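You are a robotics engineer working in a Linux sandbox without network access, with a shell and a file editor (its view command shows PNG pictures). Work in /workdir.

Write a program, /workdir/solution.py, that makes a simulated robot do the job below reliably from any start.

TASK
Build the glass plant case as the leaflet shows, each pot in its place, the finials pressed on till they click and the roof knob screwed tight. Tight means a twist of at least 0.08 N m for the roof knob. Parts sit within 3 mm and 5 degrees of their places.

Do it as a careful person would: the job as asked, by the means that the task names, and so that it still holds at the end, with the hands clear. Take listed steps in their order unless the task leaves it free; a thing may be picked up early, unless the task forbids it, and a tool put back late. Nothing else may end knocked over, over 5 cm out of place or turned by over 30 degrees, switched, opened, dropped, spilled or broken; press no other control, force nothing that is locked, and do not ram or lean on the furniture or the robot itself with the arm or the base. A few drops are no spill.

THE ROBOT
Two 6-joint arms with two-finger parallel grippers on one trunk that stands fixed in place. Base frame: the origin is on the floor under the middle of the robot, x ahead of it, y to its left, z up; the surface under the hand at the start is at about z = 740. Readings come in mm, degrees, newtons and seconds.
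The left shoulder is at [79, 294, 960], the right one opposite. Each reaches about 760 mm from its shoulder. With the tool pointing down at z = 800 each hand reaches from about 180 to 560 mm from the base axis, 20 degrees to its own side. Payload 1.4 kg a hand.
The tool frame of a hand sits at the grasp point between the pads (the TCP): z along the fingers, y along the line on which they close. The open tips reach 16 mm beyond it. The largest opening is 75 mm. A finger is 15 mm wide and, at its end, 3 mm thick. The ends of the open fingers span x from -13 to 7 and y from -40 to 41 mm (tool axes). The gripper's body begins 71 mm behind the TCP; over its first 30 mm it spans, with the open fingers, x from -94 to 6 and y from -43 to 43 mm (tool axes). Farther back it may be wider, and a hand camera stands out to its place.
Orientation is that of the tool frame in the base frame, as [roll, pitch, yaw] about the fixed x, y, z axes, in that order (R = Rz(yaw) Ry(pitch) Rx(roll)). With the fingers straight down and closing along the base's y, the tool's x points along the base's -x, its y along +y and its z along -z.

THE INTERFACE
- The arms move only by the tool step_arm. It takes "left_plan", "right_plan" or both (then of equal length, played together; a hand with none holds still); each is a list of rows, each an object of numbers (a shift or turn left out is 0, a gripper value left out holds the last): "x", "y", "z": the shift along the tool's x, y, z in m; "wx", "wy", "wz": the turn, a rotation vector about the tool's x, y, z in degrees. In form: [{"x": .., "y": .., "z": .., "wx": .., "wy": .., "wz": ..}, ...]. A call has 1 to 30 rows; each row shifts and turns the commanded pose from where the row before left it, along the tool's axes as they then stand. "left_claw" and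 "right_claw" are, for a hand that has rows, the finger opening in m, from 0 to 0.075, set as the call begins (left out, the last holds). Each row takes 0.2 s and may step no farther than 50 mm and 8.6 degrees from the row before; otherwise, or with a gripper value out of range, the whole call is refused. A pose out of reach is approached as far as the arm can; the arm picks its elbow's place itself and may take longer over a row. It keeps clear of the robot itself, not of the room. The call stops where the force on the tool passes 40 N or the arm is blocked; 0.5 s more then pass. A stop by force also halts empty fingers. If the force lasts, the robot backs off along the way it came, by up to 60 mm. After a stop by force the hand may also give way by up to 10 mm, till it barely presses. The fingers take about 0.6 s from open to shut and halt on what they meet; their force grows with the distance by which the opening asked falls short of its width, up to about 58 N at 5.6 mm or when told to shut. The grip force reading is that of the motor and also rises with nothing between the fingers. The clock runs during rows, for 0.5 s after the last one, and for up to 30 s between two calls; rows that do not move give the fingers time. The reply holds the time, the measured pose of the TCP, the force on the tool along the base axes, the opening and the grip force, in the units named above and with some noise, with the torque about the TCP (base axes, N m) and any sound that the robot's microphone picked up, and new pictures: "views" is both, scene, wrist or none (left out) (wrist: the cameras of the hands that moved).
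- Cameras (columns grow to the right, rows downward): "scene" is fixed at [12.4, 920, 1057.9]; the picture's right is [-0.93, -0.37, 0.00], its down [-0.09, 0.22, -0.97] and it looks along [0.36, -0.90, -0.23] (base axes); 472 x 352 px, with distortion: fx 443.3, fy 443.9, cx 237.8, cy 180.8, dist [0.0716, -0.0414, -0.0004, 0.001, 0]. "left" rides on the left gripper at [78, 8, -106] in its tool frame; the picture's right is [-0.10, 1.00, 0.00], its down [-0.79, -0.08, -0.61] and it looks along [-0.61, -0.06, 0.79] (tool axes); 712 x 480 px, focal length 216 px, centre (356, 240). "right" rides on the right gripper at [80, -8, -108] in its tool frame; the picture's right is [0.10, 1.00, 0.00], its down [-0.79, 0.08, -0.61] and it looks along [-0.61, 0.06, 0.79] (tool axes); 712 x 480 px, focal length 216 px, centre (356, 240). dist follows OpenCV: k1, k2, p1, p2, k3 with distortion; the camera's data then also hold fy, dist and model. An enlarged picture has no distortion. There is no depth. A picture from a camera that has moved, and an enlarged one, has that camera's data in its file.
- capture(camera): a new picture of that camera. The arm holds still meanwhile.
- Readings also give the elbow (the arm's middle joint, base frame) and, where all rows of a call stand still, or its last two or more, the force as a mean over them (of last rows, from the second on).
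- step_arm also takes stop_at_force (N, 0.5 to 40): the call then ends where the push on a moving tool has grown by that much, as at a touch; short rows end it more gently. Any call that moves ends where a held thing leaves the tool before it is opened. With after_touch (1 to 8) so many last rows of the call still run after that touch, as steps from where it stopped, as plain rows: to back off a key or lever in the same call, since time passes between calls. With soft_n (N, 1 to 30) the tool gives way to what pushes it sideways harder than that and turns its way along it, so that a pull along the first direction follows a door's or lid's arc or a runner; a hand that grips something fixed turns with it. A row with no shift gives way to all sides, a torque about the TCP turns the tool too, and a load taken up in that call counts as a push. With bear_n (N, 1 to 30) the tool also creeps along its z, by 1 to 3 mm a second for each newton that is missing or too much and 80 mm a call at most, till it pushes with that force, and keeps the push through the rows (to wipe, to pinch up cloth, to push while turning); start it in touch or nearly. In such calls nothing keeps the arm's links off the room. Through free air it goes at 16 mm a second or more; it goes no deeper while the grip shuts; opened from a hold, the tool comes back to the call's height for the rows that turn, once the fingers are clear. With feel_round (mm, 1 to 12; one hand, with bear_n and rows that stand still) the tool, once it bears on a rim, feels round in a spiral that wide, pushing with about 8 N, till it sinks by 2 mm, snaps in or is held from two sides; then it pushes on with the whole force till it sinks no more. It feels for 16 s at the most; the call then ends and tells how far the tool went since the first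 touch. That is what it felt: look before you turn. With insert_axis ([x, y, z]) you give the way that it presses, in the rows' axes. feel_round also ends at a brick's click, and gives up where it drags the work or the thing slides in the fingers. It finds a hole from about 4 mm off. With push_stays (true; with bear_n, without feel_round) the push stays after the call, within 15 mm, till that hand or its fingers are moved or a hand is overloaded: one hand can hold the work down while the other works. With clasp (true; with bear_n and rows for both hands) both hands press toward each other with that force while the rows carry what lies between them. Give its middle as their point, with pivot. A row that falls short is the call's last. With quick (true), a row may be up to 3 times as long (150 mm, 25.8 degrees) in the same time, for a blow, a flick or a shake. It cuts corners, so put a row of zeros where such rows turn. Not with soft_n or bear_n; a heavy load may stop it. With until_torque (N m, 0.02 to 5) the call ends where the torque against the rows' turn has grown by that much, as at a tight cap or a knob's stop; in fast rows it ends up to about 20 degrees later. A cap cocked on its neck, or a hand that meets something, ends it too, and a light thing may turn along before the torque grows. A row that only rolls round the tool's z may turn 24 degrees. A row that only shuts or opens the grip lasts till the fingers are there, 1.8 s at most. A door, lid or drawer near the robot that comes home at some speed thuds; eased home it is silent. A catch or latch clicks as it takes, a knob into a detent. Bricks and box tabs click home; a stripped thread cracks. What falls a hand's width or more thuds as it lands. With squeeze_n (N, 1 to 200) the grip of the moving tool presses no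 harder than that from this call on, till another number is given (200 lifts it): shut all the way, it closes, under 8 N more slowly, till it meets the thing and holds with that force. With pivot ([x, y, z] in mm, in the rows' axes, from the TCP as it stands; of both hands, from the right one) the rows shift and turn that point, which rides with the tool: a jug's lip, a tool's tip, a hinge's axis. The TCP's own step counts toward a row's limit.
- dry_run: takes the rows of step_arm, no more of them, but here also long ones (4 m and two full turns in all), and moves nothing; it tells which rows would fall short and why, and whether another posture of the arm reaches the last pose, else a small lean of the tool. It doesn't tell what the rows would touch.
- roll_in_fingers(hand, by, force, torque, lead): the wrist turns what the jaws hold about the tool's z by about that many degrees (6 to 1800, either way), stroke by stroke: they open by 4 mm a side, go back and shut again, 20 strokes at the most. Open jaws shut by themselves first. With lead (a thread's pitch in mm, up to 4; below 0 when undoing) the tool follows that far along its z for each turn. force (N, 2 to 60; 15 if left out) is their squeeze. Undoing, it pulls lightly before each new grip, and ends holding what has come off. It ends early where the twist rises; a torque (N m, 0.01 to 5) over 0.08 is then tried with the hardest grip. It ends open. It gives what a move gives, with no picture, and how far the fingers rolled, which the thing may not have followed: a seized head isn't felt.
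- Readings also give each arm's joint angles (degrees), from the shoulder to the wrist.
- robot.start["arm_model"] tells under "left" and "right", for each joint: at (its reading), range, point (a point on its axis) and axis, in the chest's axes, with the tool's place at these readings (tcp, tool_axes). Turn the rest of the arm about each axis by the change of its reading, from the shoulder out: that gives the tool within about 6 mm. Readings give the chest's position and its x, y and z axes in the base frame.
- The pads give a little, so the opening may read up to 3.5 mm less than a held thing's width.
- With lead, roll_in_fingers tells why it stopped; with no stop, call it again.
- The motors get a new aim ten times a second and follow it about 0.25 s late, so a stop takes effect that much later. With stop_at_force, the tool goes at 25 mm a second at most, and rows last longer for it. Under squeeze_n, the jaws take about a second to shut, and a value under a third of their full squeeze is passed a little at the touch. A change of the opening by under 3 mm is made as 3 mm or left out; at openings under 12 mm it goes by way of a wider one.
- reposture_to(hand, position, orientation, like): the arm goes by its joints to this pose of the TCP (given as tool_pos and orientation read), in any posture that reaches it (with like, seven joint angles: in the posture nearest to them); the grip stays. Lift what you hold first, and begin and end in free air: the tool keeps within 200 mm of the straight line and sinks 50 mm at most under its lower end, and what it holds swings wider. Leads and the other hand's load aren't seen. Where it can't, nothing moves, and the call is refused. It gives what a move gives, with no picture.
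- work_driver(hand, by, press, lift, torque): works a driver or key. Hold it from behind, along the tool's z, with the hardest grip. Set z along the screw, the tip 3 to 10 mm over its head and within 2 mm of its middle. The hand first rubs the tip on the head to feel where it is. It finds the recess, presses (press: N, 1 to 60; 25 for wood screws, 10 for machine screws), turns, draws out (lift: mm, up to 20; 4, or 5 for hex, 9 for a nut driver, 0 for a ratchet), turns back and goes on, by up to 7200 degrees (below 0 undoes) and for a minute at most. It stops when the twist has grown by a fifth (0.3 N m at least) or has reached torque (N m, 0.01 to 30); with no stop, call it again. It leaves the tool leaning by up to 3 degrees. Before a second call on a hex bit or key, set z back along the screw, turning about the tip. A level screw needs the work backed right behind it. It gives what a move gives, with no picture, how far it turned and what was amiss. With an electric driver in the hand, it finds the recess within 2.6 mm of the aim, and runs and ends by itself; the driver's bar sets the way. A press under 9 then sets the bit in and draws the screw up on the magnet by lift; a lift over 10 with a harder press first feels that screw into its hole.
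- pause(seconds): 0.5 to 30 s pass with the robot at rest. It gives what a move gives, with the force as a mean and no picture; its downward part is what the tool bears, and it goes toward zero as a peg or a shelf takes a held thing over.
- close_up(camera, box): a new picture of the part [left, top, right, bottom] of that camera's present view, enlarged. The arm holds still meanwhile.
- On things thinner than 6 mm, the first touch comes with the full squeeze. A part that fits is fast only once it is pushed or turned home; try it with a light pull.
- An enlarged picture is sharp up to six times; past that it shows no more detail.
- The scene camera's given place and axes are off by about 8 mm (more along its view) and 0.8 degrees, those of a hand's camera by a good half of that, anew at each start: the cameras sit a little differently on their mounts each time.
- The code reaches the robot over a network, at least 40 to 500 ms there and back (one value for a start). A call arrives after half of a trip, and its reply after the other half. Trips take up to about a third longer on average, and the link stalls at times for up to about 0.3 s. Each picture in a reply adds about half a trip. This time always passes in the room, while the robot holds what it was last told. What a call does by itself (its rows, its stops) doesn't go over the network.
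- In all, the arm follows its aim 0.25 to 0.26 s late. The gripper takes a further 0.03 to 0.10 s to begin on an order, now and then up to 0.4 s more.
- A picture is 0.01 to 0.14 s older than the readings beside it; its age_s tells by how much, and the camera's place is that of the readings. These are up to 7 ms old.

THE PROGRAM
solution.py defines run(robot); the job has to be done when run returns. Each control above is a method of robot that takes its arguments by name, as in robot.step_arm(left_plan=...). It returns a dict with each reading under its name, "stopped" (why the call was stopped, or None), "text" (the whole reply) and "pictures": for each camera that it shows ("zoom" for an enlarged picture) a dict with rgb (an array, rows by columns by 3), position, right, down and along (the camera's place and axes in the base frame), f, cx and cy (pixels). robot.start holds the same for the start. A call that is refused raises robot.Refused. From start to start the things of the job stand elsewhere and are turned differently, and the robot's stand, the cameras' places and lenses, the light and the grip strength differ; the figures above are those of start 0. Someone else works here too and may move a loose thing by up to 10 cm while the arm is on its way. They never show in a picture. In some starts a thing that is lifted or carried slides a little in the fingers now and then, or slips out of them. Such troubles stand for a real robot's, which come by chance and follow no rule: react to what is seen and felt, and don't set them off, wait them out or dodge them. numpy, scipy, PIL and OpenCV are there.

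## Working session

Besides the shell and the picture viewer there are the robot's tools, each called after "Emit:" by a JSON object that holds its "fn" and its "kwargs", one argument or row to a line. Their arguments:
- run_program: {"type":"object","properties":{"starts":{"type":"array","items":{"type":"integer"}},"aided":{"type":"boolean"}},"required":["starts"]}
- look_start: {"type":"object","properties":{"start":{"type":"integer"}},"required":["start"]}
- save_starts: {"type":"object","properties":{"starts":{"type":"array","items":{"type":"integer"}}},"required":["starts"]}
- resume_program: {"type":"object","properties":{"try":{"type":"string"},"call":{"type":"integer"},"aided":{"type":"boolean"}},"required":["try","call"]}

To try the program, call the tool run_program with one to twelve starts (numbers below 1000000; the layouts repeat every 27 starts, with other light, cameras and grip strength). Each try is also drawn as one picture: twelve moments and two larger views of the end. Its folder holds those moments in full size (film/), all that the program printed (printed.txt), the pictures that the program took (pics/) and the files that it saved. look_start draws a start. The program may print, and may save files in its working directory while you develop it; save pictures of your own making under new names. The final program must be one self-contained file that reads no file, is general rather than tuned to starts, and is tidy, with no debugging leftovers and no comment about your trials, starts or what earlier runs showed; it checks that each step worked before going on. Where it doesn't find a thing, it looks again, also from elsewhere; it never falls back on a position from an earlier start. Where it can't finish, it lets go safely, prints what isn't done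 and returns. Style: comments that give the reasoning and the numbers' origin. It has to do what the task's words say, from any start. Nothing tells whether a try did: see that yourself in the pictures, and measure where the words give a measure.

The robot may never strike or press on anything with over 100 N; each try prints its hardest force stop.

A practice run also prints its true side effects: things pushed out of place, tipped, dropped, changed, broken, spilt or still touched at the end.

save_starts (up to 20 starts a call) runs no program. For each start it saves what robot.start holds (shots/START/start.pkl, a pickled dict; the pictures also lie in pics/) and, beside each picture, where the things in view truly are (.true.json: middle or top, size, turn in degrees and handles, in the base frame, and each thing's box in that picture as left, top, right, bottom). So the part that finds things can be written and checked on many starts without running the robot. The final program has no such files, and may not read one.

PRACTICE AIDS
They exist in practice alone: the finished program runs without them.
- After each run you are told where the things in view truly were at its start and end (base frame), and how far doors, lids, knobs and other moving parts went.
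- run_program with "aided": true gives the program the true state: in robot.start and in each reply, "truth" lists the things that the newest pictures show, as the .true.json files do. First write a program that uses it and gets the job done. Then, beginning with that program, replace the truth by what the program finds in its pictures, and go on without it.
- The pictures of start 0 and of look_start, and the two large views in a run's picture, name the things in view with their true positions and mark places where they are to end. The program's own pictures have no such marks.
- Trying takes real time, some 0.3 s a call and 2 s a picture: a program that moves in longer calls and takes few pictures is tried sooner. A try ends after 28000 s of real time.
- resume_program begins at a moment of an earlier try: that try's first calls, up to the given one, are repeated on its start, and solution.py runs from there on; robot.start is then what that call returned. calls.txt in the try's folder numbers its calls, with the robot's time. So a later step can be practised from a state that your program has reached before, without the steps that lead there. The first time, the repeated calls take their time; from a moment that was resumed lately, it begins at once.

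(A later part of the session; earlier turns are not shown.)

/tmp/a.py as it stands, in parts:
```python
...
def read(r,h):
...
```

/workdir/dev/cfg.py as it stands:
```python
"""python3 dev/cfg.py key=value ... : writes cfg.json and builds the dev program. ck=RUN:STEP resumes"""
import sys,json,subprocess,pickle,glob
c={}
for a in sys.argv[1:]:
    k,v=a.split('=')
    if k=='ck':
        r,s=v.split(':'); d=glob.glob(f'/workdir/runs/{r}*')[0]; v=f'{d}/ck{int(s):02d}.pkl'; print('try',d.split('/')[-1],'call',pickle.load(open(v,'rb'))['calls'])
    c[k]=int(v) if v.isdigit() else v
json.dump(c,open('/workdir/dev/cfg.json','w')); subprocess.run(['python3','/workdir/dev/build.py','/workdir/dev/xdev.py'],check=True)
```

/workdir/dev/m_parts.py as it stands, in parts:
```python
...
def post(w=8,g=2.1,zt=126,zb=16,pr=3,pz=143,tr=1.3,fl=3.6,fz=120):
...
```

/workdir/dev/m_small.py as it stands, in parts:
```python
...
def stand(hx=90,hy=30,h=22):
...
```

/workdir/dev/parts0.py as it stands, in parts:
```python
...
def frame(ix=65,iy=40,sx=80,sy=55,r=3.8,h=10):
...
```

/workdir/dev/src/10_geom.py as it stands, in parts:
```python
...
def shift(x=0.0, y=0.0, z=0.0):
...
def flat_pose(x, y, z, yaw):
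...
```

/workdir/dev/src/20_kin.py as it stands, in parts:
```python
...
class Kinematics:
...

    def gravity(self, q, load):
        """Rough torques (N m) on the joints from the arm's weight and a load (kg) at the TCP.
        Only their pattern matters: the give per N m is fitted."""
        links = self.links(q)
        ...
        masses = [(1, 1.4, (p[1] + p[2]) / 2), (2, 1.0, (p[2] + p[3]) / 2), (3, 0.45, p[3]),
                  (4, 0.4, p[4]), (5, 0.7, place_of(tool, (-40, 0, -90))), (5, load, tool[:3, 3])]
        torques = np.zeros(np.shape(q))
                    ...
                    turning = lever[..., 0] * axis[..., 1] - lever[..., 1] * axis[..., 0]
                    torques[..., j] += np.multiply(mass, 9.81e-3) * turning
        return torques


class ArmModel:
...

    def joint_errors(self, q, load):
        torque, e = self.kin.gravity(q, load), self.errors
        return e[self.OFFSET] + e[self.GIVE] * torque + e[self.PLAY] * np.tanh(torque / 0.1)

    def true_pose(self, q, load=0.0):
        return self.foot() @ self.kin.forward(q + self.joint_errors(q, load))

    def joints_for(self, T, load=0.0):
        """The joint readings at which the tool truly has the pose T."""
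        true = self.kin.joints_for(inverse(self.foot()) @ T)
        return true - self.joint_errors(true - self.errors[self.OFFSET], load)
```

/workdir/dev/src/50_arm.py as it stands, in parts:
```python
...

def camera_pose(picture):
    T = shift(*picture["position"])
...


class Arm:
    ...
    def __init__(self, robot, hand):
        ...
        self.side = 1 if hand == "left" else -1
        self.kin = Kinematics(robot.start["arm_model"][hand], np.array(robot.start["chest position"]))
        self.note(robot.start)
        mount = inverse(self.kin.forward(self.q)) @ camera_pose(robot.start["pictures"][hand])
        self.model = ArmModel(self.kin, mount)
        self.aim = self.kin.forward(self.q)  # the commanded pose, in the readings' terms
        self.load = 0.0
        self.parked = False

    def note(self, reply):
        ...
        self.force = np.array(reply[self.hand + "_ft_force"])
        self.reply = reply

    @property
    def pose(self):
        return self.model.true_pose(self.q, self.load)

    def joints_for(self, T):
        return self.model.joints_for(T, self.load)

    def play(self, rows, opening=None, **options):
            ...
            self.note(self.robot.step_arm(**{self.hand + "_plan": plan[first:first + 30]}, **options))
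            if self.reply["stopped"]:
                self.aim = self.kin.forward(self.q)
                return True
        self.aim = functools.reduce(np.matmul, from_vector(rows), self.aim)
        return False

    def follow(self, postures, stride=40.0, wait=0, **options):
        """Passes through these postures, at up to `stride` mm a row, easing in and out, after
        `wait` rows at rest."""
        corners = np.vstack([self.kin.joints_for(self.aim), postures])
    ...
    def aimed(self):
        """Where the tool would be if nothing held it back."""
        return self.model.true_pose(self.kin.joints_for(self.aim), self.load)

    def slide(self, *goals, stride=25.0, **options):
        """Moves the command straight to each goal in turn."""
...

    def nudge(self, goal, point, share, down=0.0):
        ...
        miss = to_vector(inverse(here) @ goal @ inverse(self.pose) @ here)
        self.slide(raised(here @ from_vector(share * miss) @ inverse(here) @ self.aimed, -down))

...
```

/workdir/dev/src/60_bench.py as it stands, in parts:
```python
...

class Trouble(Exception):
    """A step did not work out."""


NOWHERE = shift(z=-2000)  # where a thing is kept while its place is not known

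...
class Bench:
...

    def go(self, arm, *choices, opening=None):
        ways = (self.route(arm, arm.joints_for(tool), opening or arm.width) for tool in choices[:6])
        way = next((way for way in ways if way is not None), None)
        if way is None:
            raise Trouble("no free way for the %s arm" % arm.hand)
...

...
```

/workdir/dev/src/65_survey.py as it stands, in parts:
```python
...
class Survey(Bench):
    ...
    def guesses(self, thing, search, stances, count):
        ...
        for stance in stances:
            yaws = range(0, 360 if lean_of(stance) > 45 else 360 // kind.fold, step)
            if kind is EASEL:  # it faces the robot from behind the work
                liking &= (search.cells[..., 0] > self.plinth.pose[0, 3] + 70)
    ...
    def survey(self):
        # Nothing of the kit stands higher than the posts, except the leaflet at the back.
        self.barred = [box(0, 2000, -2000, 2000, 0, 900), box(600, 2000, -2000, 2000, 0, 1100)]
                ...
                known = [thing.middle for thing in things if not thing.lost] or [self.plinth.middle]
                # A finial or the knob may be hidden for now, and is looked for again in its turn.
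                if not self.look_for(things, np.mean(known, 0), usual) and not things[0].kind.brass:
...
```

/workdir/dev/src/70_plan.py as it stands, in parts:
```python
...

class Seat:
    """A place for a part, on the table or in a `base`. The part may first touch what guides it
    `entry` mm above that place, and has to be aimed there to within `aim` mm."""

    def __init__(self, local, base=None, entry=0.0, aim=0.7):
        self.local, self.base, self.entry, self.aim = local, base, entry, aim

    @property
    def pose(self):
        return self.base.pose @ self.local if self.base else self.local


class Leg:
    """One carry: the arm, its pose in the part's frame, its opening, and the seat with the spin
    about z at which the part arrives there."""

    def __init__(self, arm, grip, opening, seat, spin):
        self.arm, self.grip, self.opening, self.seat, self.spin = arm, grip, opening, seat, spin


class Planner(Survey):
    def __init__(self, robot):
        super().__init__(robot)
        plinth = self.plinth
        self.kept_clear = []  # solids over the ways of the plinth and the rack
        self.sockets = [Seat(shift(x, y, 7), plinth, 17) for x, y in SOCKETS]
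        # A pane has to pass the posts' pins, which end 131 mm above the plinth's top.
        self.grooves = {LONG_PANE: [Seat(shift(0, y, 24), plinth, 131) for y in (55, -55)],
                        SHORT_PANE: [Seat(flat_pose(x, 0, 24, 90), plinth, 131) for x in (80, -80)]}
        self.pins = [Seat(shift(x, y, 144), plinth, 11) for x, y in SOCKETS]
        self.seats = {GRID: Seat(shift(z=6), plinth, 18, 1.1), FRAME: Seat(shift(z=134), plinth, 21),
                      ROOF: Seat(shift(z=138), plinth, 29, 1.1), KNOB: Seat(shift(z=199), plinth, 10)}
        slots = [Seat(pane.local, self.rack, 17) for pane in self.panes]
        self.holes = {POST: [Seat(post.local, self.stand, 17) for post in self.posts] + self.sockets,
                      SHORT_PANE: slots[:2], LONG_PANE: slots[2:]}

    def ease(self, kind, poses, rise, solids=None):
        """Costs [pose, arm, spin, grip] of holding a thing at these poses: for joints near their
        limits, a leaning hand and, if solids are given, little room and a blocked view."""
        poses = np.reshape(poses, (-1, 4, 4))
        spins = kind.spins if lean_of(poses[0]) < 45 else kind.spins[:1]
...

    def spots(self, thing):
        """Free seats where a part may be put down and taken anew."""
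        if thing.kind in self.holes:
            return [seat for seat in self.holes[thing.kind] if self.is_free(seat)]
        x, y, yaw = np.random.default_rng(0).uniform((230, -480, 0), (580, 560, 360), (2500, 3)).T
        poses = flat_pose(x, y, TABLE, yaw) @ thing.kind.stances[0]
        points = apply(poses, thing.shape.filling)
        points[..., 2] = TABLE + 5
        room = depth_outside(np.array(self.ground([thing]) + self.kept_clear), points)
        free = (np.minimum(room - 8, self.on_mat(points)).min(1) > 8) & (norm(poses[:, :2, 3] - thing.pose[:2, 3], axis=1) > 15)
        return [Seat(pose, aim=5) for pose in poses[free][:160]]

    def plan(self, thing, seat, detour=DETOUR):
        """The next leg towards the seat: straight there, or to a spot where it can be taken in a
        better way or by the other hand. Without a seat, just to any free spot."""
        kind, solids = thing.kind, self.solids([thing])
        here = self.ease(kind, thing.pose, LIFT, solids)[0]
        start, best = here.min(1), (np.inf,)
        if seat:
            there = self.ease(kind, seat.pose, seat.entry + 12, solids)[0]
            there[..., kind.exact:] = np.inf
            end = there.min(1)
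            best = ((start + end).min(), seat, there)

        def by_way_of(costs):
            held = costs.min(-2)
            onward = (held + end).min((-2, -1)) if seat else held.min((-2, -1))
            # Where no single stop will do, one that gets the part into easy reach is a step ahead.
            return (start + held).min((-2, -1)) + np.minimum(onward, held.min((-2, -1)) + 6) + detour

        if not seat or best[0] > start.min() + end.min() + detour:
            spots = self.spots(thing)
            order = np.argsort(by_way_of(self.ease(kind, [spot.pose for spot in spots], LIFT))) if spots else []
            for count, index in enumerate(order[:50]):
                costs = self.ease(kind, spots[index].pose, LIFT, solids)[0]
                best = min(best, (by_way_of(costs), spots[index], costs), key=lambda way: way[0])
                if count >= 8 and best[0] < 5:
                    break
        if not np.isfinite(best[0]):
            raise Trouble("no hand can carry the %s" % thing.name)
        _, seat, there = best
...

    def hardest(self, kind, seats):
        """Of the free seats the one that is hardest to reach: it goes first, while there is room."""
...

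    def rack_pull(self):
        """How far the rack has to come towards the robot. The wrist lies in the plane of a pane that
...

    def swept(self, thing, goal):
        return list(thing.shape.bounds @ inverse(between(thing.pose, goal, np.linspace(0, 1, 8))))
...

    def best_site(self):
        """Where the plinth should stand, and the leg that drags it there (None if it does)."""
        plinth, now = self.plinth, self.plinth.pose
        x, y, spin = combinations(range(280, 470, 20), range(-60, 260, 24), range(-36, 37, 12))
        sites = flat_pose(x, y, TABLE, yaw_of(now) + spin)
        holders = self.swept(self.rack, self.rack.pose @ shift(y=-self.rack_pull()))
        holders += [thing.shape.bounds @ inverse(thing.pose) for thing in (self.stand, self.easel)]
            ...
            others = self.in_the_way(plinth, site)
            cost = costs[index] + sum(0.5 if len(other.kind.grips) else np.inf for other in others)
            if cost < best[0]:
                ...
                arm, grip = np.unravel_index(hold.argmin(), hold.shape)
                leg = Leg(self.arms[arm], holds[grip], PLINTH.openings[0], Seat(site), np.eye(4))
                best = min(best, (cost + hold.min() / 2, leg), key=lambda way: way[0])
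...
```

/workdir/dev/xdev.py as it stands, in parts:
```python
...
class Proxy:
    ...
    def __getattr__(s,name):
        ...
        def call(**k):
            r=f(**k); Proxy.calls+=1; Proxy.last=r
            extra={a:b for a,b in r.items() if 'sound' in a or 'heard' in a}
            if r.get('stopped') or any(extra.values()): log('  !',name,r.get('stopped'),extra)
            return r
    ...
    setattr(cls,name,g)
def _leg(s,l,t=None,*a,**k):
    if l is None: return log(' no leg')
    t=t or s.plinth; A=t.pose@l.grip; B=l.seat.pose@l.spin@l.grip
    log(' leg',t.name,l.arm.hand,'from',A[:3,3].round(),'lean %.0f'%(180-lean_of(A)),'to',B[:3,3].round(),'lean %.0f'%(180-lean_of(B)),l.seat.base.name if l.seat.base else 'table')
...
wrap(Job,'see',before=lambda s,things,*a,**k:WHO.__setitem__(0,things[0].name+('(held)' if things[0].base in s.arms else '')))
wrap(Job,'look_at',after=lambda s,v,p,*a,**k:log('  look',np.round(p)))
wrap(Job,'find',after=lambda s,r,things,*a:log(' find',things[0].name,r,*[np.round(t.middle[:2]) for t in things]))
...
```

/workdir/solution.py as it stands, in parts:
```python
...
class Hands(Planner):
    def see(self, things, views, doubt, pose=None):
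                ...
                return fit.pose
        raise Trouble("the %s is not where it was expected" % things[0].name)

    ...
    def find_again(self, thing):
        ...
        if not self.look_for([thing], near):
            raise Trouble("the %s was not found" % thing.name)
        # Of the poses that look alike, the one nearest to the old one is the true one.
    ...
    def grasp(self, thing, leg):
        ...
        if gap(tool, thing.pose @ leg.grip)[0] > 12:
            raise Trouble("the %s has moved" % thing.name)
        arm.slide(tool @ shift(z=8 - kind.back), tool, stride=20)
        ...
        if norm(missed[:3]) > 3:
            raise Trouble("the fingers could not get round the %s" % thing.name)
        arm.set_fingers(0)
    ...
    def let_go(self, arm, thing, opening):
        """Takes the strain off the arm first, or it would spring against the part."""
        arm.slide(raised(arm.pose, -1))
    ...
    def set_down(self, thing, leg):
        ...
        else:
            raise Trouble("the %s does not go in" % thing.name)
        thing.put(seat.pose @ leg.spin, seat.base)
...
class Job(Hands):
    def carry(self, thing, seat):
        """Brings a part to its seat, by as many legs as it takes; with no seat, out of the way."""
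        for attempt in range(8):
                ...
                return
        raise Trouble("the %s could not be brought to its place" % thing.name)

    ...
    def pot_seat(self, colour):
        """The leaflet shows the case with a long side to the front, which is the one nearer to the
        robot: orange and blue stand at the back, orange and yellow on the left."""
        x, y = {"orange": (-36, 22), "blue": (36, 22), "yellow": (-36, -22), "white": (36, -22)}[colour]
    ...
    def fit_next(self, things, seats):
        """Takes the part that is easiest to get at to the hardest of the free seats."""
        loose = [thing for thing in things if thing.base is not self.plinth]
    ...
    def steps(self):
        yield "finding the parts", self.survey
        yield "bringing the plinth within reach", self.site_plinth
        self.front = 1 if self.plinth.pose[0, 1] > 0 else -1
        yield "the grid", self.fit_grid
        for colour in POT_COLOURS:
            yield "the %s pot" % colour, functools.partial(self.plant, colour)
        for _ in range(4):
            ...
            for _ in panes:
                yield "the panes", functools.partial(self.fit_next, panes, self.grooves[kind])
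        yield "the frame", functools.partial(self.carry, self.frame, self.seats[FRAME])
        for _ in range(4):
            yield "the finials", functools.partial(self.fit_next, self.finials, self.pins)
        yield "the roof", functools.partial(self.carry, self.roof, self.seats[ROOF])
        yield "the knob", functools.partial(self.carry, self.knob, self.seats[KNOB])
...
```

View /tmp/plan.png

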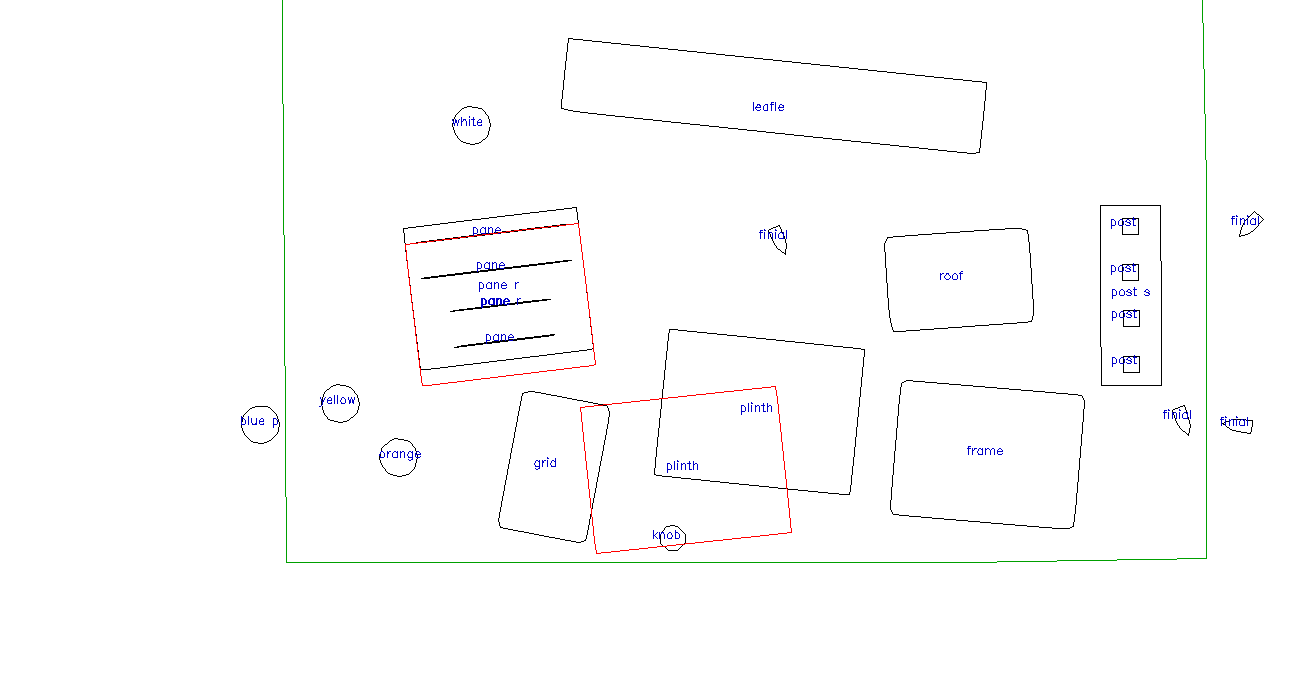

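```bash
cd /workdir/dev; cp -r src src_v1; python3 - <<'E'
def sub(f,a,b,n=1):
    s=open('src/'+f).read(); assert s.count(a)>=1,(f,a); open('src/'+f,'w').write(s.replace(a,b,n))
# arm
sub('60_bench.py','''class Trouble(Exception):
    """A step did not work out."""


''','')
sub('50_arm.py','''def camera_pose(picture):''','''class Trouble(Exception):
    """A step did not work out."""


def camera_pose(picture):''')
sub('50_arm.py','''        self.kin = Kinematics(robot.start["arm_model"][hand], np.array(robot.start["chest position"]))
        self.note(robot.start)
''','''        self.kin = Kinematics(robot.start["arm_model"][hand], np.array(robot.start["chest position"]))
        self.held_width = 0.0  # what the fingers read when they closed on their load
        self.clicked = False
        self.note(robot.start)
''')
sub('50_arm.py','''        self.load = 0.0
''','')
sub('50_arm.py','''        self.reply = reply

''','''        self.clicked |= "click" in reply["text"].lower()
        self.reply = reply

    def resync(self):
        """After the robot has changed the command by itself, that is taken to be where the tool is."""
        self.aim = self.kin.forward(self.q)

    @property
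    def slipped(self):
        return self.width < max(self.held_width - 5, self.held_width / 2)

''')
sub('50_arm.py','self.model.true_pose(self.q, self.load)','self.model.true_pose(self.q)')
sub('50_arm.py','self.model.joints_for(T, self.load)','self.model.joints_for(T)')
sub('50_arm.py','self.model.true_pose(self.kin.joints_for(self.aim), self.load)','self.model.true_pose(self.kin.joints_for(self.aim))')
sub('50_arm.py','''            if self.reply["stopped"]:
                self.aim = self.kin.forward(self.q)
                return True
        self.aim = functools.reduce(np.matmul, from_vector(rows), self.aim)
        return False
''','''            if self.reply["stopped"]:
                self.resync()
                break
        else:
            self.aim = functools.reduce(np.matmul, from_vector(rows), self.aim)
        if self.slipped:
            raise Trouble("the %s hand lost its load" % self.hand)
        return bool(self.reply["stopped"])
''')
sub('50_arm.py','''    def slide(self''','''    @property
    def lag(self):
        """How far the tool is held above its command."""
        return self.pose[2, 3] - self.aimed[2, 3]

    def slide(self''')
sub('50_arm.py','''        self.slide(raised(here @ from_vector(share * miss) @ inverse(here) @ self.aimed, -down))''','''        return self.slide(raised(here @ from_vector(share * miss) @ inverse(here) @ self.aimed, -down), stride=12)''')
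sub('20_kin.py','def gravity(self, q, load):','def gravity(self, q):')
sub('20_kin.py','''from the arm's weight and a load (kg) at the TCP.
        Only their pattern matters: the give per N m is fitted."""''','''from the arm's weight, with guessed masses (kg).
        Only their pattern matters: the give per N m is fitted."""''')
sub('20_kin.py',', (5, load, tool[:3, 3])]',']')
sub('20_kin.py','np.multiply(mass, 9.81e-3) * turning','mass * 9.81e-3 * turning')
sub('20_kin.py','def joint_errors(self, q, load):','def joint_errors(self, q):')
sub('20_kin.py','self.kin.gravity(q, load)','self.kin.gravity(q)')
sub('20_kin.py','def true_pose(self, q, load=0.0):','def true_pose(self, q):')
sub('20_kin.py','self.joint_errors(q, load))','self.joint_errors(q))')
sub('20_kin.py','def joints_for(self, T, load=0.0):','def joints_for(self, T):')
sub('20_kin.py','self.errors[self.OFFSET], load)','self.errors[self.OFFSET])')
sub('60_bench.py','''    def go(self, arm, *choices, opening=None):
''','''    def go(self, arm, *choices, opening=None):
        if gap(arm.pose, arm.aimed)[0] > 6:
            arm.resync()
''')
sub('65_survey.py','''            yaws = range(0, 360 if lean_of(stance) > 45 else 360 // kind.fold, step)
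''','''            lopsided = lean_of(stance) > 45 or self.family(thing)[1:]
            yaws = range(0, 360 if lopsided else 360 // kind.fold, step)
''')
# planner
s=open('src/70_plan.py').read()
a=s.index('class Seat:'); b=s.index('    def ease(')
s=s[:a]+'''class Seat:
    """A place for a part, on the table or in a `base`.

    entry:  how far above that place the part may first touch what guides it
    aim:    how well it has to be aimed there
    home:   a part that comes to rest lower than this is in; one that rests higher is caught
    guides: the kinds of things in the base that tell best where the place is
    """

    def __init__(self, local, base=None, entry=0.0, aim=0.8, home=3.5, guides=()):
        self.local, self.base = local, base
        self.entry, self.aim, self.home, self.guides = entry, aim, home, guides

    @property
    def pose(self):
        return self.base.pose @ self.local if self.base else self.local


class Leg:
    """One carry: the arm, its pose in the part's frame, its opening, and the seat with the spin
    about z at which the part arrives there. `choice` is the hold's place in a table of costs."""

    def __init__(self, arm, grip, opening, seat, spin=np.eye(4), choice=None):
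        self.arm, self.grip, self.opening = arm, grip, opening
        self.seat, self.spin, self.choice = seat, spin, choice


class Planner(Survey):
    def __init__(self, robot):
        super().__init__(robot)
        plinth = self.plinth
        self.kept_clear = []  # solids over the ways of the plinth and the rack
        self.rack_home = None  # where the rack stood before it was pulled
        self.rng = np.random.default_rng(0)
        self.sockets = [Seat(shift(x, y, 7), plinth, 17, home=6) for x, y in SOCKETS]
        # A pane has to pass the posts' pins, which end 131 mm above the plinth's top.
        groove = functools.partial(Seat, base=plinth, entry=131, home=5, guides=(PLINTH, POST))
        self.grooves = {LONG_PANE: [groove(shift(0, y, 24)) for y in (55, -55)],
                        SHORT_PANE: [groove(flat_pose(x, 0, 24, 90)) for x in (80, -80)]}
        self.pins = [Seat(shift(x, y, 144), plinth, 11, home=6, guides=(FRAME, POST)) for x, y in SOCKETS]
        self.seats = {GRID: Seat(shift(z=6), plinth, 18, 1.1),
                      FRAME: Seat(shift(z=134), plinth, 21, 1.0, guides=(POST,)),
                      ROOF: Seat(shift(z=138), plinth, 29, 1.1, 3, (FRAME,)),
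                      KNOB: Seat(shift(z=199), plinth, 10, 0.6, 14, (ROOF,))}
        slots = [Seat(pane.local, self.rack, 17, home=6) for pane in self.panes]
        holes = [Seat(post.local, self.stand, 17, home=6) for post in self.posts]
        self.holes = {POST: holes + self.sockets, SHORT_PANE: slots[:2], LONG_PANE: slots[2:]}

'''+s[b:]
a=s.index('    def spots('); b=s.index('    def hardest(')
s=s[:a]+'''    def spots(self, thing):
        """Free seats where a part may be put down and taken anew."""
        seats = [seat for seat in self.holes.get(thing.kind, ()) if self.is_free(seat)]
        ground = np.array(self.ground([thing]) + self.kept_clear)
        for stance in thing.kind.stances[:1]:
            x, y, yaw = self.rng.uniform((200, -560, 0), (680, 600, 360), (9000, 3)).T
            poses = flat_pose(x, y, TABLE, yaw) @ stance
            poses = poses[norm(poses[:, :2, 3] - thing.pose[:2, 3], axis=1) > 15]
            for points in ([thing.shape.middle], thing.shape.filling):
                points = apply(poses, points) * [1, 1, 0] + [0, 0, TABLE + 5]
                room = np.array([depth_outside(ground, some) for some in np.swapaxes(points, 0, 1)]).T
                poses = poses[np.minimum(room - 12, self.on_mat(points) - 3).min(1) > 0]
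            seats += [Seat(pose, aim=4, home=6) for pose in poses[:200]]
        return seats

    def plan(self, thing, seat, detour=DETOUR, whim=0.0, held=None):
        """The next leg towards the seat: straight there, or to a spot where it can be taken in a
        better way or by the other hand. Without a seat, just to any free spot. Costs are blurred by
        `whim`, so that what has failed is not tried over and over. `held` is the leg under way."""
        kind, solids = thing.kind, self.solids([thing])

        def costs_at(seat):
            costs = self.ease(kind, seat.pose, max(seat.entry + 12, LIFT), solids)[0]
            return costs + self.rng.uniform(0, whim, costs.shape)

        if held:
            here = np.full((2, kind.fold, len(kind.grips)), np.inf)
            here[held.choice] = 0
        else:
            here = costs_at(Seat(thing.pose))
        start, best = here.min(1), (np.inf,)
        if seat:
            there = costs_at(seat)
            there[..., kind.exact:] = np.inf
            end = there.min(1)
            best = ((start + end).min(), seat, there)

        def by_way_of(costs):
            hold = costs.min(-2)
            onward = (hold + end).min((-2, -1)) if seat else hold.min((-2, -1))
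            # Where no single stop will do, one that gets the part into easy reach is a step ahead.
            return (start + hold).min((-2, -1)) + np.minimum(onward, hold.min((-2, -1)) + 6) + detour

        if not seat or best[0] > start.min() + end.min() + detour:
            spots = self.spots(thing)
            rough = [by_way_of(self.ease(kind, spot.pose, LIFT)[0]) for spot in spots]
            for count, index in enumerate(np.argsort(rough)[:60]):
                costs = costs_at(spots[index])
                best = min(best, (by_way_of(costs), spots[index], costs), key=lambda way: way[0])
                if count >= 8 and best[0] < 5:
                    break
        if not np.isfinite(best[0]):
            raise Trouble("no hand can carry the %s" % thing.name)
        _, seat, there = best
        arm, grip = np.unravel_index((start + there.min(1)).argmin(), start.shape)
        first, last = here[arm, :, grip].argmin(), there[arm, :, grip].argmin()
        return Leg(self.arms[arm], kind.spins[first] @ kind.grips[grip], kind.openings[grip], seat,
                   kind.spins[last] @ inverse(kind.spins[first]), (arm, first, grip))

'''+s[b:]
a=s.index('    def rack_pull('); b=s.index('    def swept(')
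s=s[:a]+'''    def rack_site(self):
        """Where the rack has to stand for the farthest pane in it. The wrist lies in the plane of
        a pane that the hand grips, so no lean of the hand helps with one that is out of reach."""
        home = self.rack.pose if self.rack_home is None else self.rack_home
        pane = max(self.family(self.rack)[1:], key=lambda pane: pane.local[1, 3], default=None)
        if not pane:
            return home
        pulls = np.arange(0, 200, 8)
        costs = self.ease(pane.kind, home @ shift(y=-pulls) @ pane.local, LIFT).min((1, 2, 3))
        return home @ shift(y=-pulls[np.argmin(np.maximum(costs, 0.25) + pulls / 500)])

'''+s[b:]
s=s.replace("self.swept(self.rack, self.rack.pose @ shift(y=-self.rack_pull()))","self.swept(self.rack, self.rack_site())")
s=s.replace("    def best_site(self):","    def best_site(self, stuck):")
s=s.replace('''that drags it there (None if it does)."""''','''that drags it there (None if it does).
        Things in the way can be put aside, except those that are `stuck`."""''')
s=s.replace("sum(0.5 if len(other.kind.grips) else np.inf for other in others)","sum(np.inf if other in stuck else 0.3 + other.shape.radius / 100\n                                      for other in others)")
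s=s.replace("Seat(site), np.eye(4))","Seat(site))")
open('src/70_plan.py','w').write(s)
E
cat > src/75_hands.py <<'E'


# ---------------------------------------------------------------------------------------------
# Taking and setting down. The last millimetres always go by what the hand's own camera sees of
# the part and of its seat, so that the arm's remaining errors cancel.
# ---------------------------------------------------------------------------------------------

class Hands(Planner):
    def see(self, things, views, doubt, pose=None):
        """Fits things that are fixed to one another; unless that is clear, also with more doubt."""
        shape, blockers = as_one(things), self.blockers(things)
        views = [view.behind(blockers) for view in views]
        best, to_beat = None, 0.5
        for factor in (1, 3, 7):
            fit = fit_pose(shape, things[0].pose if pose is None else pose, factor * doubt, views)
            if fit.good(to_beat):
                best, to_beat = fit.pose, fit.share + 0.06
            if to_beat > 0.9:
                break
        if best is None:
            raise Trouble("the %s is not where it was expected" % things[0].name)
        return best

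    def look_again(self, thing, arm=None, like=None):
        """Looks from well above at a thing on the table. Says whether it had moved."""
        before = thing.pose
        view = self.look_at(thing.middle, thing.shape.radius + 55, self.family(thing), arm and [arm], like)
        merit, seen, _ = self.judge(thing, before, [view], 4)
        thing.put(NOWHERE)
        if merit < 0.75:  # a holder that is off by one hole would still fit quite well
            search = Search([view.behind(self.blockers())], 4, before[:2, 3], [thing.shape.radius + 110] * 2)
            rival = self.guesses(thing, search, thing.kind.stances, 4)[0]
            if rival[0] > merit + 0.08:
                merit, seen, _ = rival
        if merit > 0.45:
            thing.lay(seen)
        elif not self.look_for([thing], before[:3, 3]):
            if not len(thing.kind.grips) or thing is self.plinth:
                thing.put(before)  # what it holds is still to be kept clear of
            raise Trouble("the %s was not found" % thing.name)
        # Of the poses that look alike, the one nearest to the old one is the true one.
        if lean_of(thing.pose) < 45:
            thing.put(min(thing.pose @ thing.kind.spins, key=lambda pose: gap(pose, before)[1]))
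        return norm(place_of(before, thing.shape.middle) - thing.middle) > 8 or gap(before, thing.pose)[1] > 8

    def locate(self, thing, seats=()):
        """Finds a part that is not where it should be: in a hole near by, or on the table."""
        near = self.plinth.middle if thing.lost else thing.middle
        thing.put(NOWHERE)
        seats = [seat for seat in (*seats, *self.holes.get(thing.kind, ()))
                 if seat.base and self.is_free(seat) and norm(seat.pose[:2, 3] - near[:2]) < 150]
        for seat in sorted(seats, key=lambda seat: norm(seat.pose[:2, 3] - near[:2])):
            view = self.look_at(place_of(seat.pose, thing.shape.middle), thing.shape.radius + 30)
            merit, seen, _ = self.judge(thing, seat.pose, [view], 2)
            if merit > 0.6 and gap(seen, seat.pose)[0] < 8:
                return thing.put(seat.pose, seat.base)
        if not self.look_for([thing], near):
            raise Trouble("the %s was not found" % thing.name)

    def withdraw(self, arm, distance, opening, wait=3):
        """Opens the fingers and draws them back along themselves, as far as the arm can."""
        arm.held_width = 0.0
        tools = arm.pose @ shift(z=-np.linspace(0, distance, 8))
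        reached = np.logical_and.accumulate(arm.kin.slack(arm.joints_for(tools)) > -8)
        arm.slide(tools[max(reached.sum() - 1, 0)], stride=20, wait=wait, opening=max(opening, 13))

    def grasp(self, thing, leg):
        """Closes the fingers on a thing. Gives its pose in the tool frame."""
        arm, kind = leg.arm, thing.kind
        self.travel(arm, thing.pose @ leg.grip @ shift(z=-kind.back), opening=leg.opening)
        view = arm.view(thing.middle, thing.shape.radius + 25)
        doubt = table_doubt(thing.pose, view, 1.5)
        if thing.base:
            doubt = np.hstack([doubt, np.diag([0, 0, 0, 0.6, 0.6, 0])])  # it may lean in its hole
        tool = self.see([thing], [view], doubt) @ leg.grip
        if gap(tool, thing.pose @ leg.grip)[0] > 12:
            raise Trouble("the %s has moved" % thing.name)
        try:
            if arm.slide(tool @ shift(z=8 - kind.back), tool, stride=20) or gap(tool, arm.pose)[0] > 8:
                raise Trouble("the fingers could not get round the %s" % thing.name)
            arm.settle(tool, within=1.2)
            missed = to_vector(inverse(tool) @ arm.pose)
            arm.set_fingers(0)
            if not max(kind.width - 4.5, 1) < arm.width < leg.opening - 8 or norm(missed[:3]) > 4:
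                raise Trouble("the fingers did not close well on the %s" % thing.name)
        except Trouble:
            self.withdraw(arm, kind.back, leg.opening)
            raise
        arm.held_width = arm.width
        # The pads centre it and square it up; along them it stays as it was.
        return inverse(leg.grip @ from_vector(missed * [1, 0, 1, 0, 1, 0]))

    def take(self, thing, leg):
        thing.local, thing.base = self.grasp(thing, leg), leg.arm
        leg.arm.slide(raised(leg.arm.aimed, LIFT + 3), stride=12)

    @staticmethod
    def feet(thing):
        """The corners of a part's foot, in its own frame."""
        x, y, _ = thing.shape.filling.max(0)
        return np.array([(a * x, b * y, 0) for a, b in CORNERS])

    def see_both(self, arm, thing, seat):
        """Looks at the held part and its seat, whole and close up. Gives the seat's pose."""
        feet = self.feet(thing)
        views = [arm.view(thing.middle, max(thing.shape.radius + 20, 100 if seat.base else 0))]
        if seat.base:
            spots = apply(thing.pose, feet if thing.shape.radius > 76 else [(0, 0, 0)])
            spots = spots[::2] if feet[0, 1] < 5 else spots
            views += [arm.view(spot, 38) for spot in spots if len(spots) < 2 or views[0].shows(spot[None] + 0.0)]
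        doubt = doubt_about(thing.pose, arm.pose, [1.2, 0.4, 1.2, 0.6, 1.5, 0.6])
        thing.put(self.see([thing], views, doubt), arm)
        if not seat.base:
            return seat.pose
        guides = [other for other in self.family(seat.base) if other.kind in seat.guides] or [seat.base]
        known = guides[0].pose
        return self.see(guides, views, table_doubt(known, views[0], 1.0)) @ inverse(known) @ seat.pose

    def hover(self, thing, leg):
        """Brings the part over its seat. Gives the pose at which it will be home, as seen from there."""
        arm, seat = leg.arm, leg.seat
        self.travel(arm, raised(seat.pose @ leg.spin, seat.entry + 12) @ inverse(thing.local))
        for _ in range(3):
            goal = self.see_both(arm, thing, seat) @ leg.spin
            above = raised(goal, seat.entry + 12)
            if norm(apply(above, self.feet(thing)) - apply(thing.pose, self.feet(thing)), axis=1).max() < 9:
                break
            arm.slide(above @ inverse(thing.local))
        return goal

    @staticmethod
    def height(thing, goal):
        return place_of(inverse(goal) @ thing.pose, (0, 0, 0))[2]

    def lower(self, arm, thing, goal, seat):
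        """Lowers the part till it rests on something, and gives its height there. The arm is a
        spring of about 2 N per mm, so the way that it lags behind its command tells of a touch
        better than its force reading."""
        feet = apply(thing.local, self.feet(thing))
        tool = goal @ inverse(thing.local)
        arm.slide(raised(tool, seat.entry + 4))
        arm.settle(raised(tool, seat.entry + 4), feet, seat.aim)
        free, height = min(arm.lag, 1), self.height(thing, goal)
        while height > -4:
            # Short steps, so that being caught costs 25 N at most.
            step = np.clip(height + 6 - (arm.lag - free), 4, 9 if height > seat.entry - 32 else 13)
            stopped = arm.nudge(raised(tool, height), feet.mean(0), 0.4, step)
            before, height = height, self.height(thing, goal)
            if stopped or arm.lag - free > (4.5 if before - height < 0.6 * step else 8):
                break
        return height

    def press_on(self, arm, thing):
        """Pushes harder by about 6 N at a time till the click; such a fit takes 30 N at most."""
        for _ in range(9):
            if arm.clicked or arm.lag > 19 or arm.slide(raised(arm.aimed, -3)):
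                break
        if not arm.clicked:
            raise Trouble("the %s did not click" % thing.name)

    def screw_on(self, arm, thing):
        raise Trouble("screw")

    def let_go(self, arm, thing):
        """Takes the strain off the arm first, or it would spring against the part."""
        arm.slide(raised(arm.pose, -1))
        self.withdraw(arm, thing.kind.back, arm.width + 9)

    def check_seated(self, arm, thing, goal):
        """Looks whether the part has stayed where it was let go."""
        view = arm.view(thing.middle, thing.shape.radius + 25)
        doubt = np.hstack([table_doubt(goal, view, 1.0, 0.5), np.diag([0, 0, 0, 0.6, 0.6, 0])])
        seen = self.see([thing], [view], doubt, goal)
        off = place_of(seen, thing.shape.middle) - place_of(goal, thing.shape.middle)
        if norm(off[:2]) > 2.8 or abs(off[2]) > 4 or lean_of(inverse(goal) @ seen) > 4:
            thing.put(seen, thing.base)
            raise Trouble("the %s does not sit in its place" % thing.name)

    def set_down(self, thing, leg):
        arm, seat = leg.arm, leg.seat
        # If the seen place does not take it, places round that are tried.
        for x, y in ((0, 0), (0, 0), (1.2, 0), (-1.2, 0), (0, 1.2), (0, -1.2)):
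            goal = shift(x, y) @ self.hover(thing, leg)
            arm.clicked = False
            if self.lower(arm, thing, goal, seat) < seat.home:
                break
            arm.slide(raised(goal, seat.entry + 12) @ inverse(thing.local), stride=15)
        else:
            raise Trouble("the %s does not go in" % thing.name)
        if seat in self.pins:
            self.press_on(arm, thing)
        if seat is self.seats[KNOB]:
            self.screw_on(arm, thing)
        thing.put(seat.pose @ leg.spin, seat.base)
        self.let_go(arm, thing)
        if seat.base:
            self.check_seated(arm, thing, goal)
E
cat > src/80_job.py <<'E'


# ---------------------------------------------------------------------------------------------
# The job, in the leaflet's order
# ---------------------------------------------------------------------------------------------

class Job(Hands):
    def fetch(self, thing, seat, detour, whim):
        """Looks once more where a part is, and picks it up. Gives the leg that it is taken for."""
        if thing.lost:
            self.locate(thing)
        leg = self.plan(thing, seat, detour, whim)
        like = leg.arm.joints_for(thing.pose @ leg.grip @ shift(z=-100))
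        if self.look_again(thing.base or thing, leg.arm, like):
            leg = self.plan(thing, seat, detour, whim)
        self.leg = leg
        self.take(thing, leg)
        return leg

    def recover(self, thing, troubles):
        """After trouble with a part: gets the hand into free air and finds out how things stand."""
        leg = self.leg
        if thing.base in self.arms and leg.arm.slipped:
            thing.put(thing.pose)
            self.withdraw(leg.arm, thing.kind.back, leg.opening, 1)
            self.locate(thing, [leg.seat])
        elif thing.base in self.arms:
            if leg.seat.base:
                depth = leg.seat.entry + 12 - self.height(thing, leg.seat.pose)
                if depth > 3 and norm(thing.pose[:2, 3] - leg.seat.pose[:2, 3]) < 20:
                    leg.arm.slide(raised(leg.arm.pose, depth), stride=15)
                self.look_again(leg.seat.base)
        elif thing.base and troubles > 1:
            self.look_again(thing.base)
            self.locate(thing, [leg.seat] if leg else [])

    def carry(self, thing, seat):
        """Brings a part to its seat, by as many legs as it takes; with no seat, out of the way."""
        self.leg, legs, troubles = None, 0, 0
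        while legs < 7:
            try:
                if troubles > self.recovered:
                    self.recovered = troubles
                    self.recover(thing, troubles)
                detour, whim = DETOUR * (1 + legs), 0.25 * troubles
                if thing.base in self.arms:
                    self.leg = self.plan(thing, seat, detour, whim, self.leg)
                else:
                    self.fetch(thing, seat, detour, whim)
                self.set_down(thing, self.leg)
                legs += 1
                if self.leg.seat is seat or not seat:
                    return
            except Trouble:
                troubles += 1
                if troubles > 5:
                    raise
        raise Trouble("the %s could not be brought to its place" % thing.name)

    def clear_way(self, thing, goal, stuck):
        """Puts aside what is in a thing's way. What cannot be moved is added to `stuck`."""
        self.kept_clear = self.swept(thing, goal) + self.swept(self.rack, self.rack_site())
        for other in self.in_the_way(thing, goal):
            if other not in stuck:
                try:
                    self.plan(other, None)
                except Trouble:
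                    stuck.append(other)
                    return False
                self.carry(other, None)
        return True

    def drag(self, thing, handle, leg):
        """Slides a thing over the table to the leg's seat, by a handle that is part of it."""
        arm = leg.arm
        local = self.grasp(handle, leg) @ inverse(handle.pose) @ thing.pose
        try:
            tool = leg.seat.pose @ inverse(local)
            arm.slide(tool, stride=16)
            # The soft arm trails by the friction's pull, which is made up for.
            arm.slide(shift(*np.clip(tool[:2, 3] - arm.pose[:2, 3], -25, 25)) @ arm.aimed, stride=10)
        finally:
            thing.lay(arm.pose @ local)
            arm.held_width = 0.0
            self.let_go(arm, handle)
        self.look_again(thing, arm)

    def site_plinth(self):
        plinth, stuck = self.plinth, [self.rack, self.stand, self.easel]
        for _ in range(8):
            leg = self.best_site(stuck)
            if not leg:
                break
            try:
                if self.clear_way(plinth, leg.seat.pose, stuck) and not self.look_again(plinth, leg.arm):
                    self.drag(plinth, plinth, leg)
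            except Trouble:
                if any(map(self.carried, self.arms)):
                    raise
        self.kept_clear = self.swept(self.rack, self.rack_site())
        self.front = 1 if plinth.pose[0, 1] > 0 else -1

    def site_rack(self):
        """Pulls the rack into reach by its first pane, and takes it back when the far panes are out."""
        rack = self.rack
        for _ in range(4):
            site = self.rack_site()
            away = 0 if self.rack_home is None else gap(self.rack_home, rack.pose)[0]
            ahead = (inverse(site) @ rack.pose)[1, 3]
            if ahead < 6 and (away < 30 or ahead > -12):
                return
            try:
                self.clear_way(rack, site, [self.plinth, self.stand, self.easel])
                if self.look_again(rack):
                    continue
                pane = min(self.family(rack)[1:], key=lambda pane: pane.local[1, 3])
                costs = self.ease(pane.kind, [pane.pose, site @ pane.local], 0, self.solids([pane]))
                here = self.ease(pane.kind, site @ pane.local, 0, self.solids(self.family(rack)))[0]
                arm, spin, grip = np.unravel_index((costs[0] + here).argmin(), here.shape)
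                self.rack_home = rack.pose if self.rack_home is None else self.rack_home
                self.drag(rack, pane, Leg(self.arms[arm], pane.kind.spins[spin] @ pane.kind.grips[grip],
                                          pane.kind.openings[grip], Seat(site)))
            except Trouble:
                if any(map(self.carried, self.arms)):
                    raise

    def plant(self, colour):
        """The leaflet shows the case with a long side to the front, which is the one nearer to the
        robot: orange and blue stand at the back, orange and yellow on the left."""
        x, y = {"orange": (-36, 22), "blue": (36, 22), "yellow": (-36, -22), "white": (36, -22)}[colour]
        seat = Seat(shift(self.front * x, self.front * y, 6), self.plinth, 14, 1.0, 6)
        self.carry(next(pot for pot in self.pots if colour in pot.name), seat)

    def fit_next(self, things, seats):
        """Takes the part that is easiest to get at to the hardest of the free seats."""
        loose = [thing for thing in things if thing.base is not self.plinth]
        thing = min(loose, key=lambda thing: min(norm(thing.middle - (*arm.kin.base, TABLE)) for arm in self.arms))
        self.carry(thing, self.hardest(thing.kind, seats))

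    def fit_pane(self, panes):
        self.site_rack()
        self.fit_next(panes, self.grooves[panes[0].kind])

    def steps(self):
        yield "finding the parts", self.survey
        yield "bringing the plinth within reach", self.site_plinth
        yield "the grid", functools.partial(self.carry, self.grid, self.seats[GRID])
        for colour in POT_COLOURS:
            yield "the %s pot" % colour, functools.partial(self.plant, colour)
        for _ in range(4):
            yield "the posts", functools.partial(self.fit_next, self.posts, self.sockets)
        # The long panes stand behind the short ones, which are needed to move the rack by.
        for panes in (self.panes[2:], self.panes[2:], self.panes[:2], self.panes[:2]):
            yield "the panes", functools.partial(self.fit_pane, panes)
        yield "the frame", functools.partial(self.carry, self.frame, self.seats[FRAME])
        for _ in range(4):
            yield "the finials", functools.partial(self.fit_next, self.finials, self.pins)
        yield "the roof", functools.partial(self.carry, self.roof, self.seats[ROOF])
        yield "the knob", functools.partial(self.carry, self.knob, self.seats[KNOB])
E
python3 - <<'E'
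def sub(f,a,b,n=1):
    s=open(f).read(); assert s.count(a)>=1,(f,a); open(f,'w').write(s.replace(a,b,n))
sub('src/80_job.py','''        self.leg, legs, troubles = None, 0, 0
        while legs < 7:
            try:
                if troubles > self.recovered:
                    self.recovered = troubles
''','''        self.leg, legs, troubles, upset = None, 0, 0, False
        while legs < 7:
            try:
                if upset:
                    upset = False
''')
sub('src/80_job.py','''                troubles += 1
''','''                troubles, upset = troubles + 1, True
''')
sub('src/70_plan.py','for stance in thing.kind.stances[:1]:','for stance in thing.kind.stances[:0 if thing.kind in self.holes else 1]:')
sub('xdev.py',"extra={a:b for a,b in r.items() if 'sound' in a or 'heard' in a}\n            if r.get('stopped') or any(extra.values()): log('  !',name,r.get('stopped'),extra)",
"extra=[l for l in r['text'].split('\\n') if not l.startswith(('left_','right_','clock','chest','left joints','right joints'))] if name!='close_up' else []\n            if r.get('stopped') or extra: log('  !',name,r.get('stopped'),extra)")
sub('xdev.py',"wrap(Job,'look_at'","wrap(Job,'lower',after=lambda s,h,arm,*a:log('  lowered h %.1f lag %.1f'%(h,arm.lag),'F',arm.force))\nwrap(Job,'look_at'")
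sub('xdev.py',"def _leg(s,l,t=None,*a,**k):\n    if l is None: return log(' no leg')\n    t=t or s.plinth;","def _leg(s,l,t=None,*a,**k):\n    if l is None: return log(' no leg')\n    t=t if isinstance(t,Thing) else s.plinth;")
E
cd ..; python3 dev/cfg.py ck=016:11 moves=1 keep=1 until=15
```

```text
try 016_start0 call 347
```

Emit:
{"fn": "resume_program", "kwargs": {
  "try": "016_start0",
  "call": 347
}}

```text
start 0: the program ran to its end; ended at 901 s after 130 calls; force stops 0; side effects: none; picture: runs/022_start0/film.png
truly, at the start (base frame, mm): case plinth middle [496.0, 80.0, 752.0], turned 24.0 degrees; pot grid middle [286.0, 249.0, 758.0], turned -98.0 degrees; orange thumb pot middle [206.0, 394.0, 773.0], turned 180.0 degrees; blue thumb pot middle [338.0, 504.0, 773.0], turned 42.0 degrees; yellow thumb pot middle [442.0, 477.0, 773.0], turned -97.0 degrees; white thumb pot middle [279.0, 395.0, 773.0], turned 50.0 degrees; corner post middle [348.0, -360.0, 819.0], turned -93.0 degrees; corner post middle [394.0, -363.0, 819.0], turned -93.0 degrees; corner post middle [440.0, -365.0, 819.0], turned -93.0 degrees; corner post middle [485.0, -368.0, 819.0], turned -93.0 degrees; short pane middle [379.0, 348.0, 799.0], turned -95.0 degrees; short pane middle [415.0, 345.0, 799.0], turned -95.0 degrees; long pane middle [451.0, 342.0, 799.0], turned -95.0 degrees; long pane middle [486.0, 338.0, 799.0], turned -95.0 degrees; top frame middle [348.0, -180.0, 745.0], turned -87.0 degrees; glazed roof middle [576.0, -248.0, 775.0], turned 85.0 degrees
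truly, at the end (base frame, mm): case plinth middle [357.0, 66.0, 752.0], turned 0.0 degrees; pot grid middle [356.0, 66.0, 764.0], turned -180.0 degrees; orange thumb pot middle [319.0, 87.0, 779.0], turned 44.0 degrees; blue thumb pot middle [393.0, 88.0, 779.0], turned 119.0 degrees; yellow thumb pot middle [321.0, 43.0, 779.0], turned 27.0 degrees; white thumb pot middle [393.0, 43.0, 779.0], turned -81.0 degrees; corner post middle [437.0, 121.0, 821.0], turned 0.0 degrees; corner post middle [437.0, 11.0, 821.0], turned -90.0 degrees; corner post middle [277.0, 121.0, 821.0], turned 0.0 degrees; corner post middle [276.0, 12.0, 821.0], turned -1.0 degrees; short pane middle [437.0, 65.0, 818.0], turned 90.0 degrees; short pane middle [277.0, 66.0, 818.0], turned 90.0 degrees; long pane middle [357.0, 11.0, 818.0], turned 180.0 degrees; long pane middle [357.0, 121.0, 818.0], turned 180.0 degrees; top frame middle [348.0, -180.0, 745.0], turned -87.0 degrees; glazed roof middle [576.0, -248.0, 775.0], turned 85.0 degrees
reached step 15 calls 477 real 343 cpu 11
```

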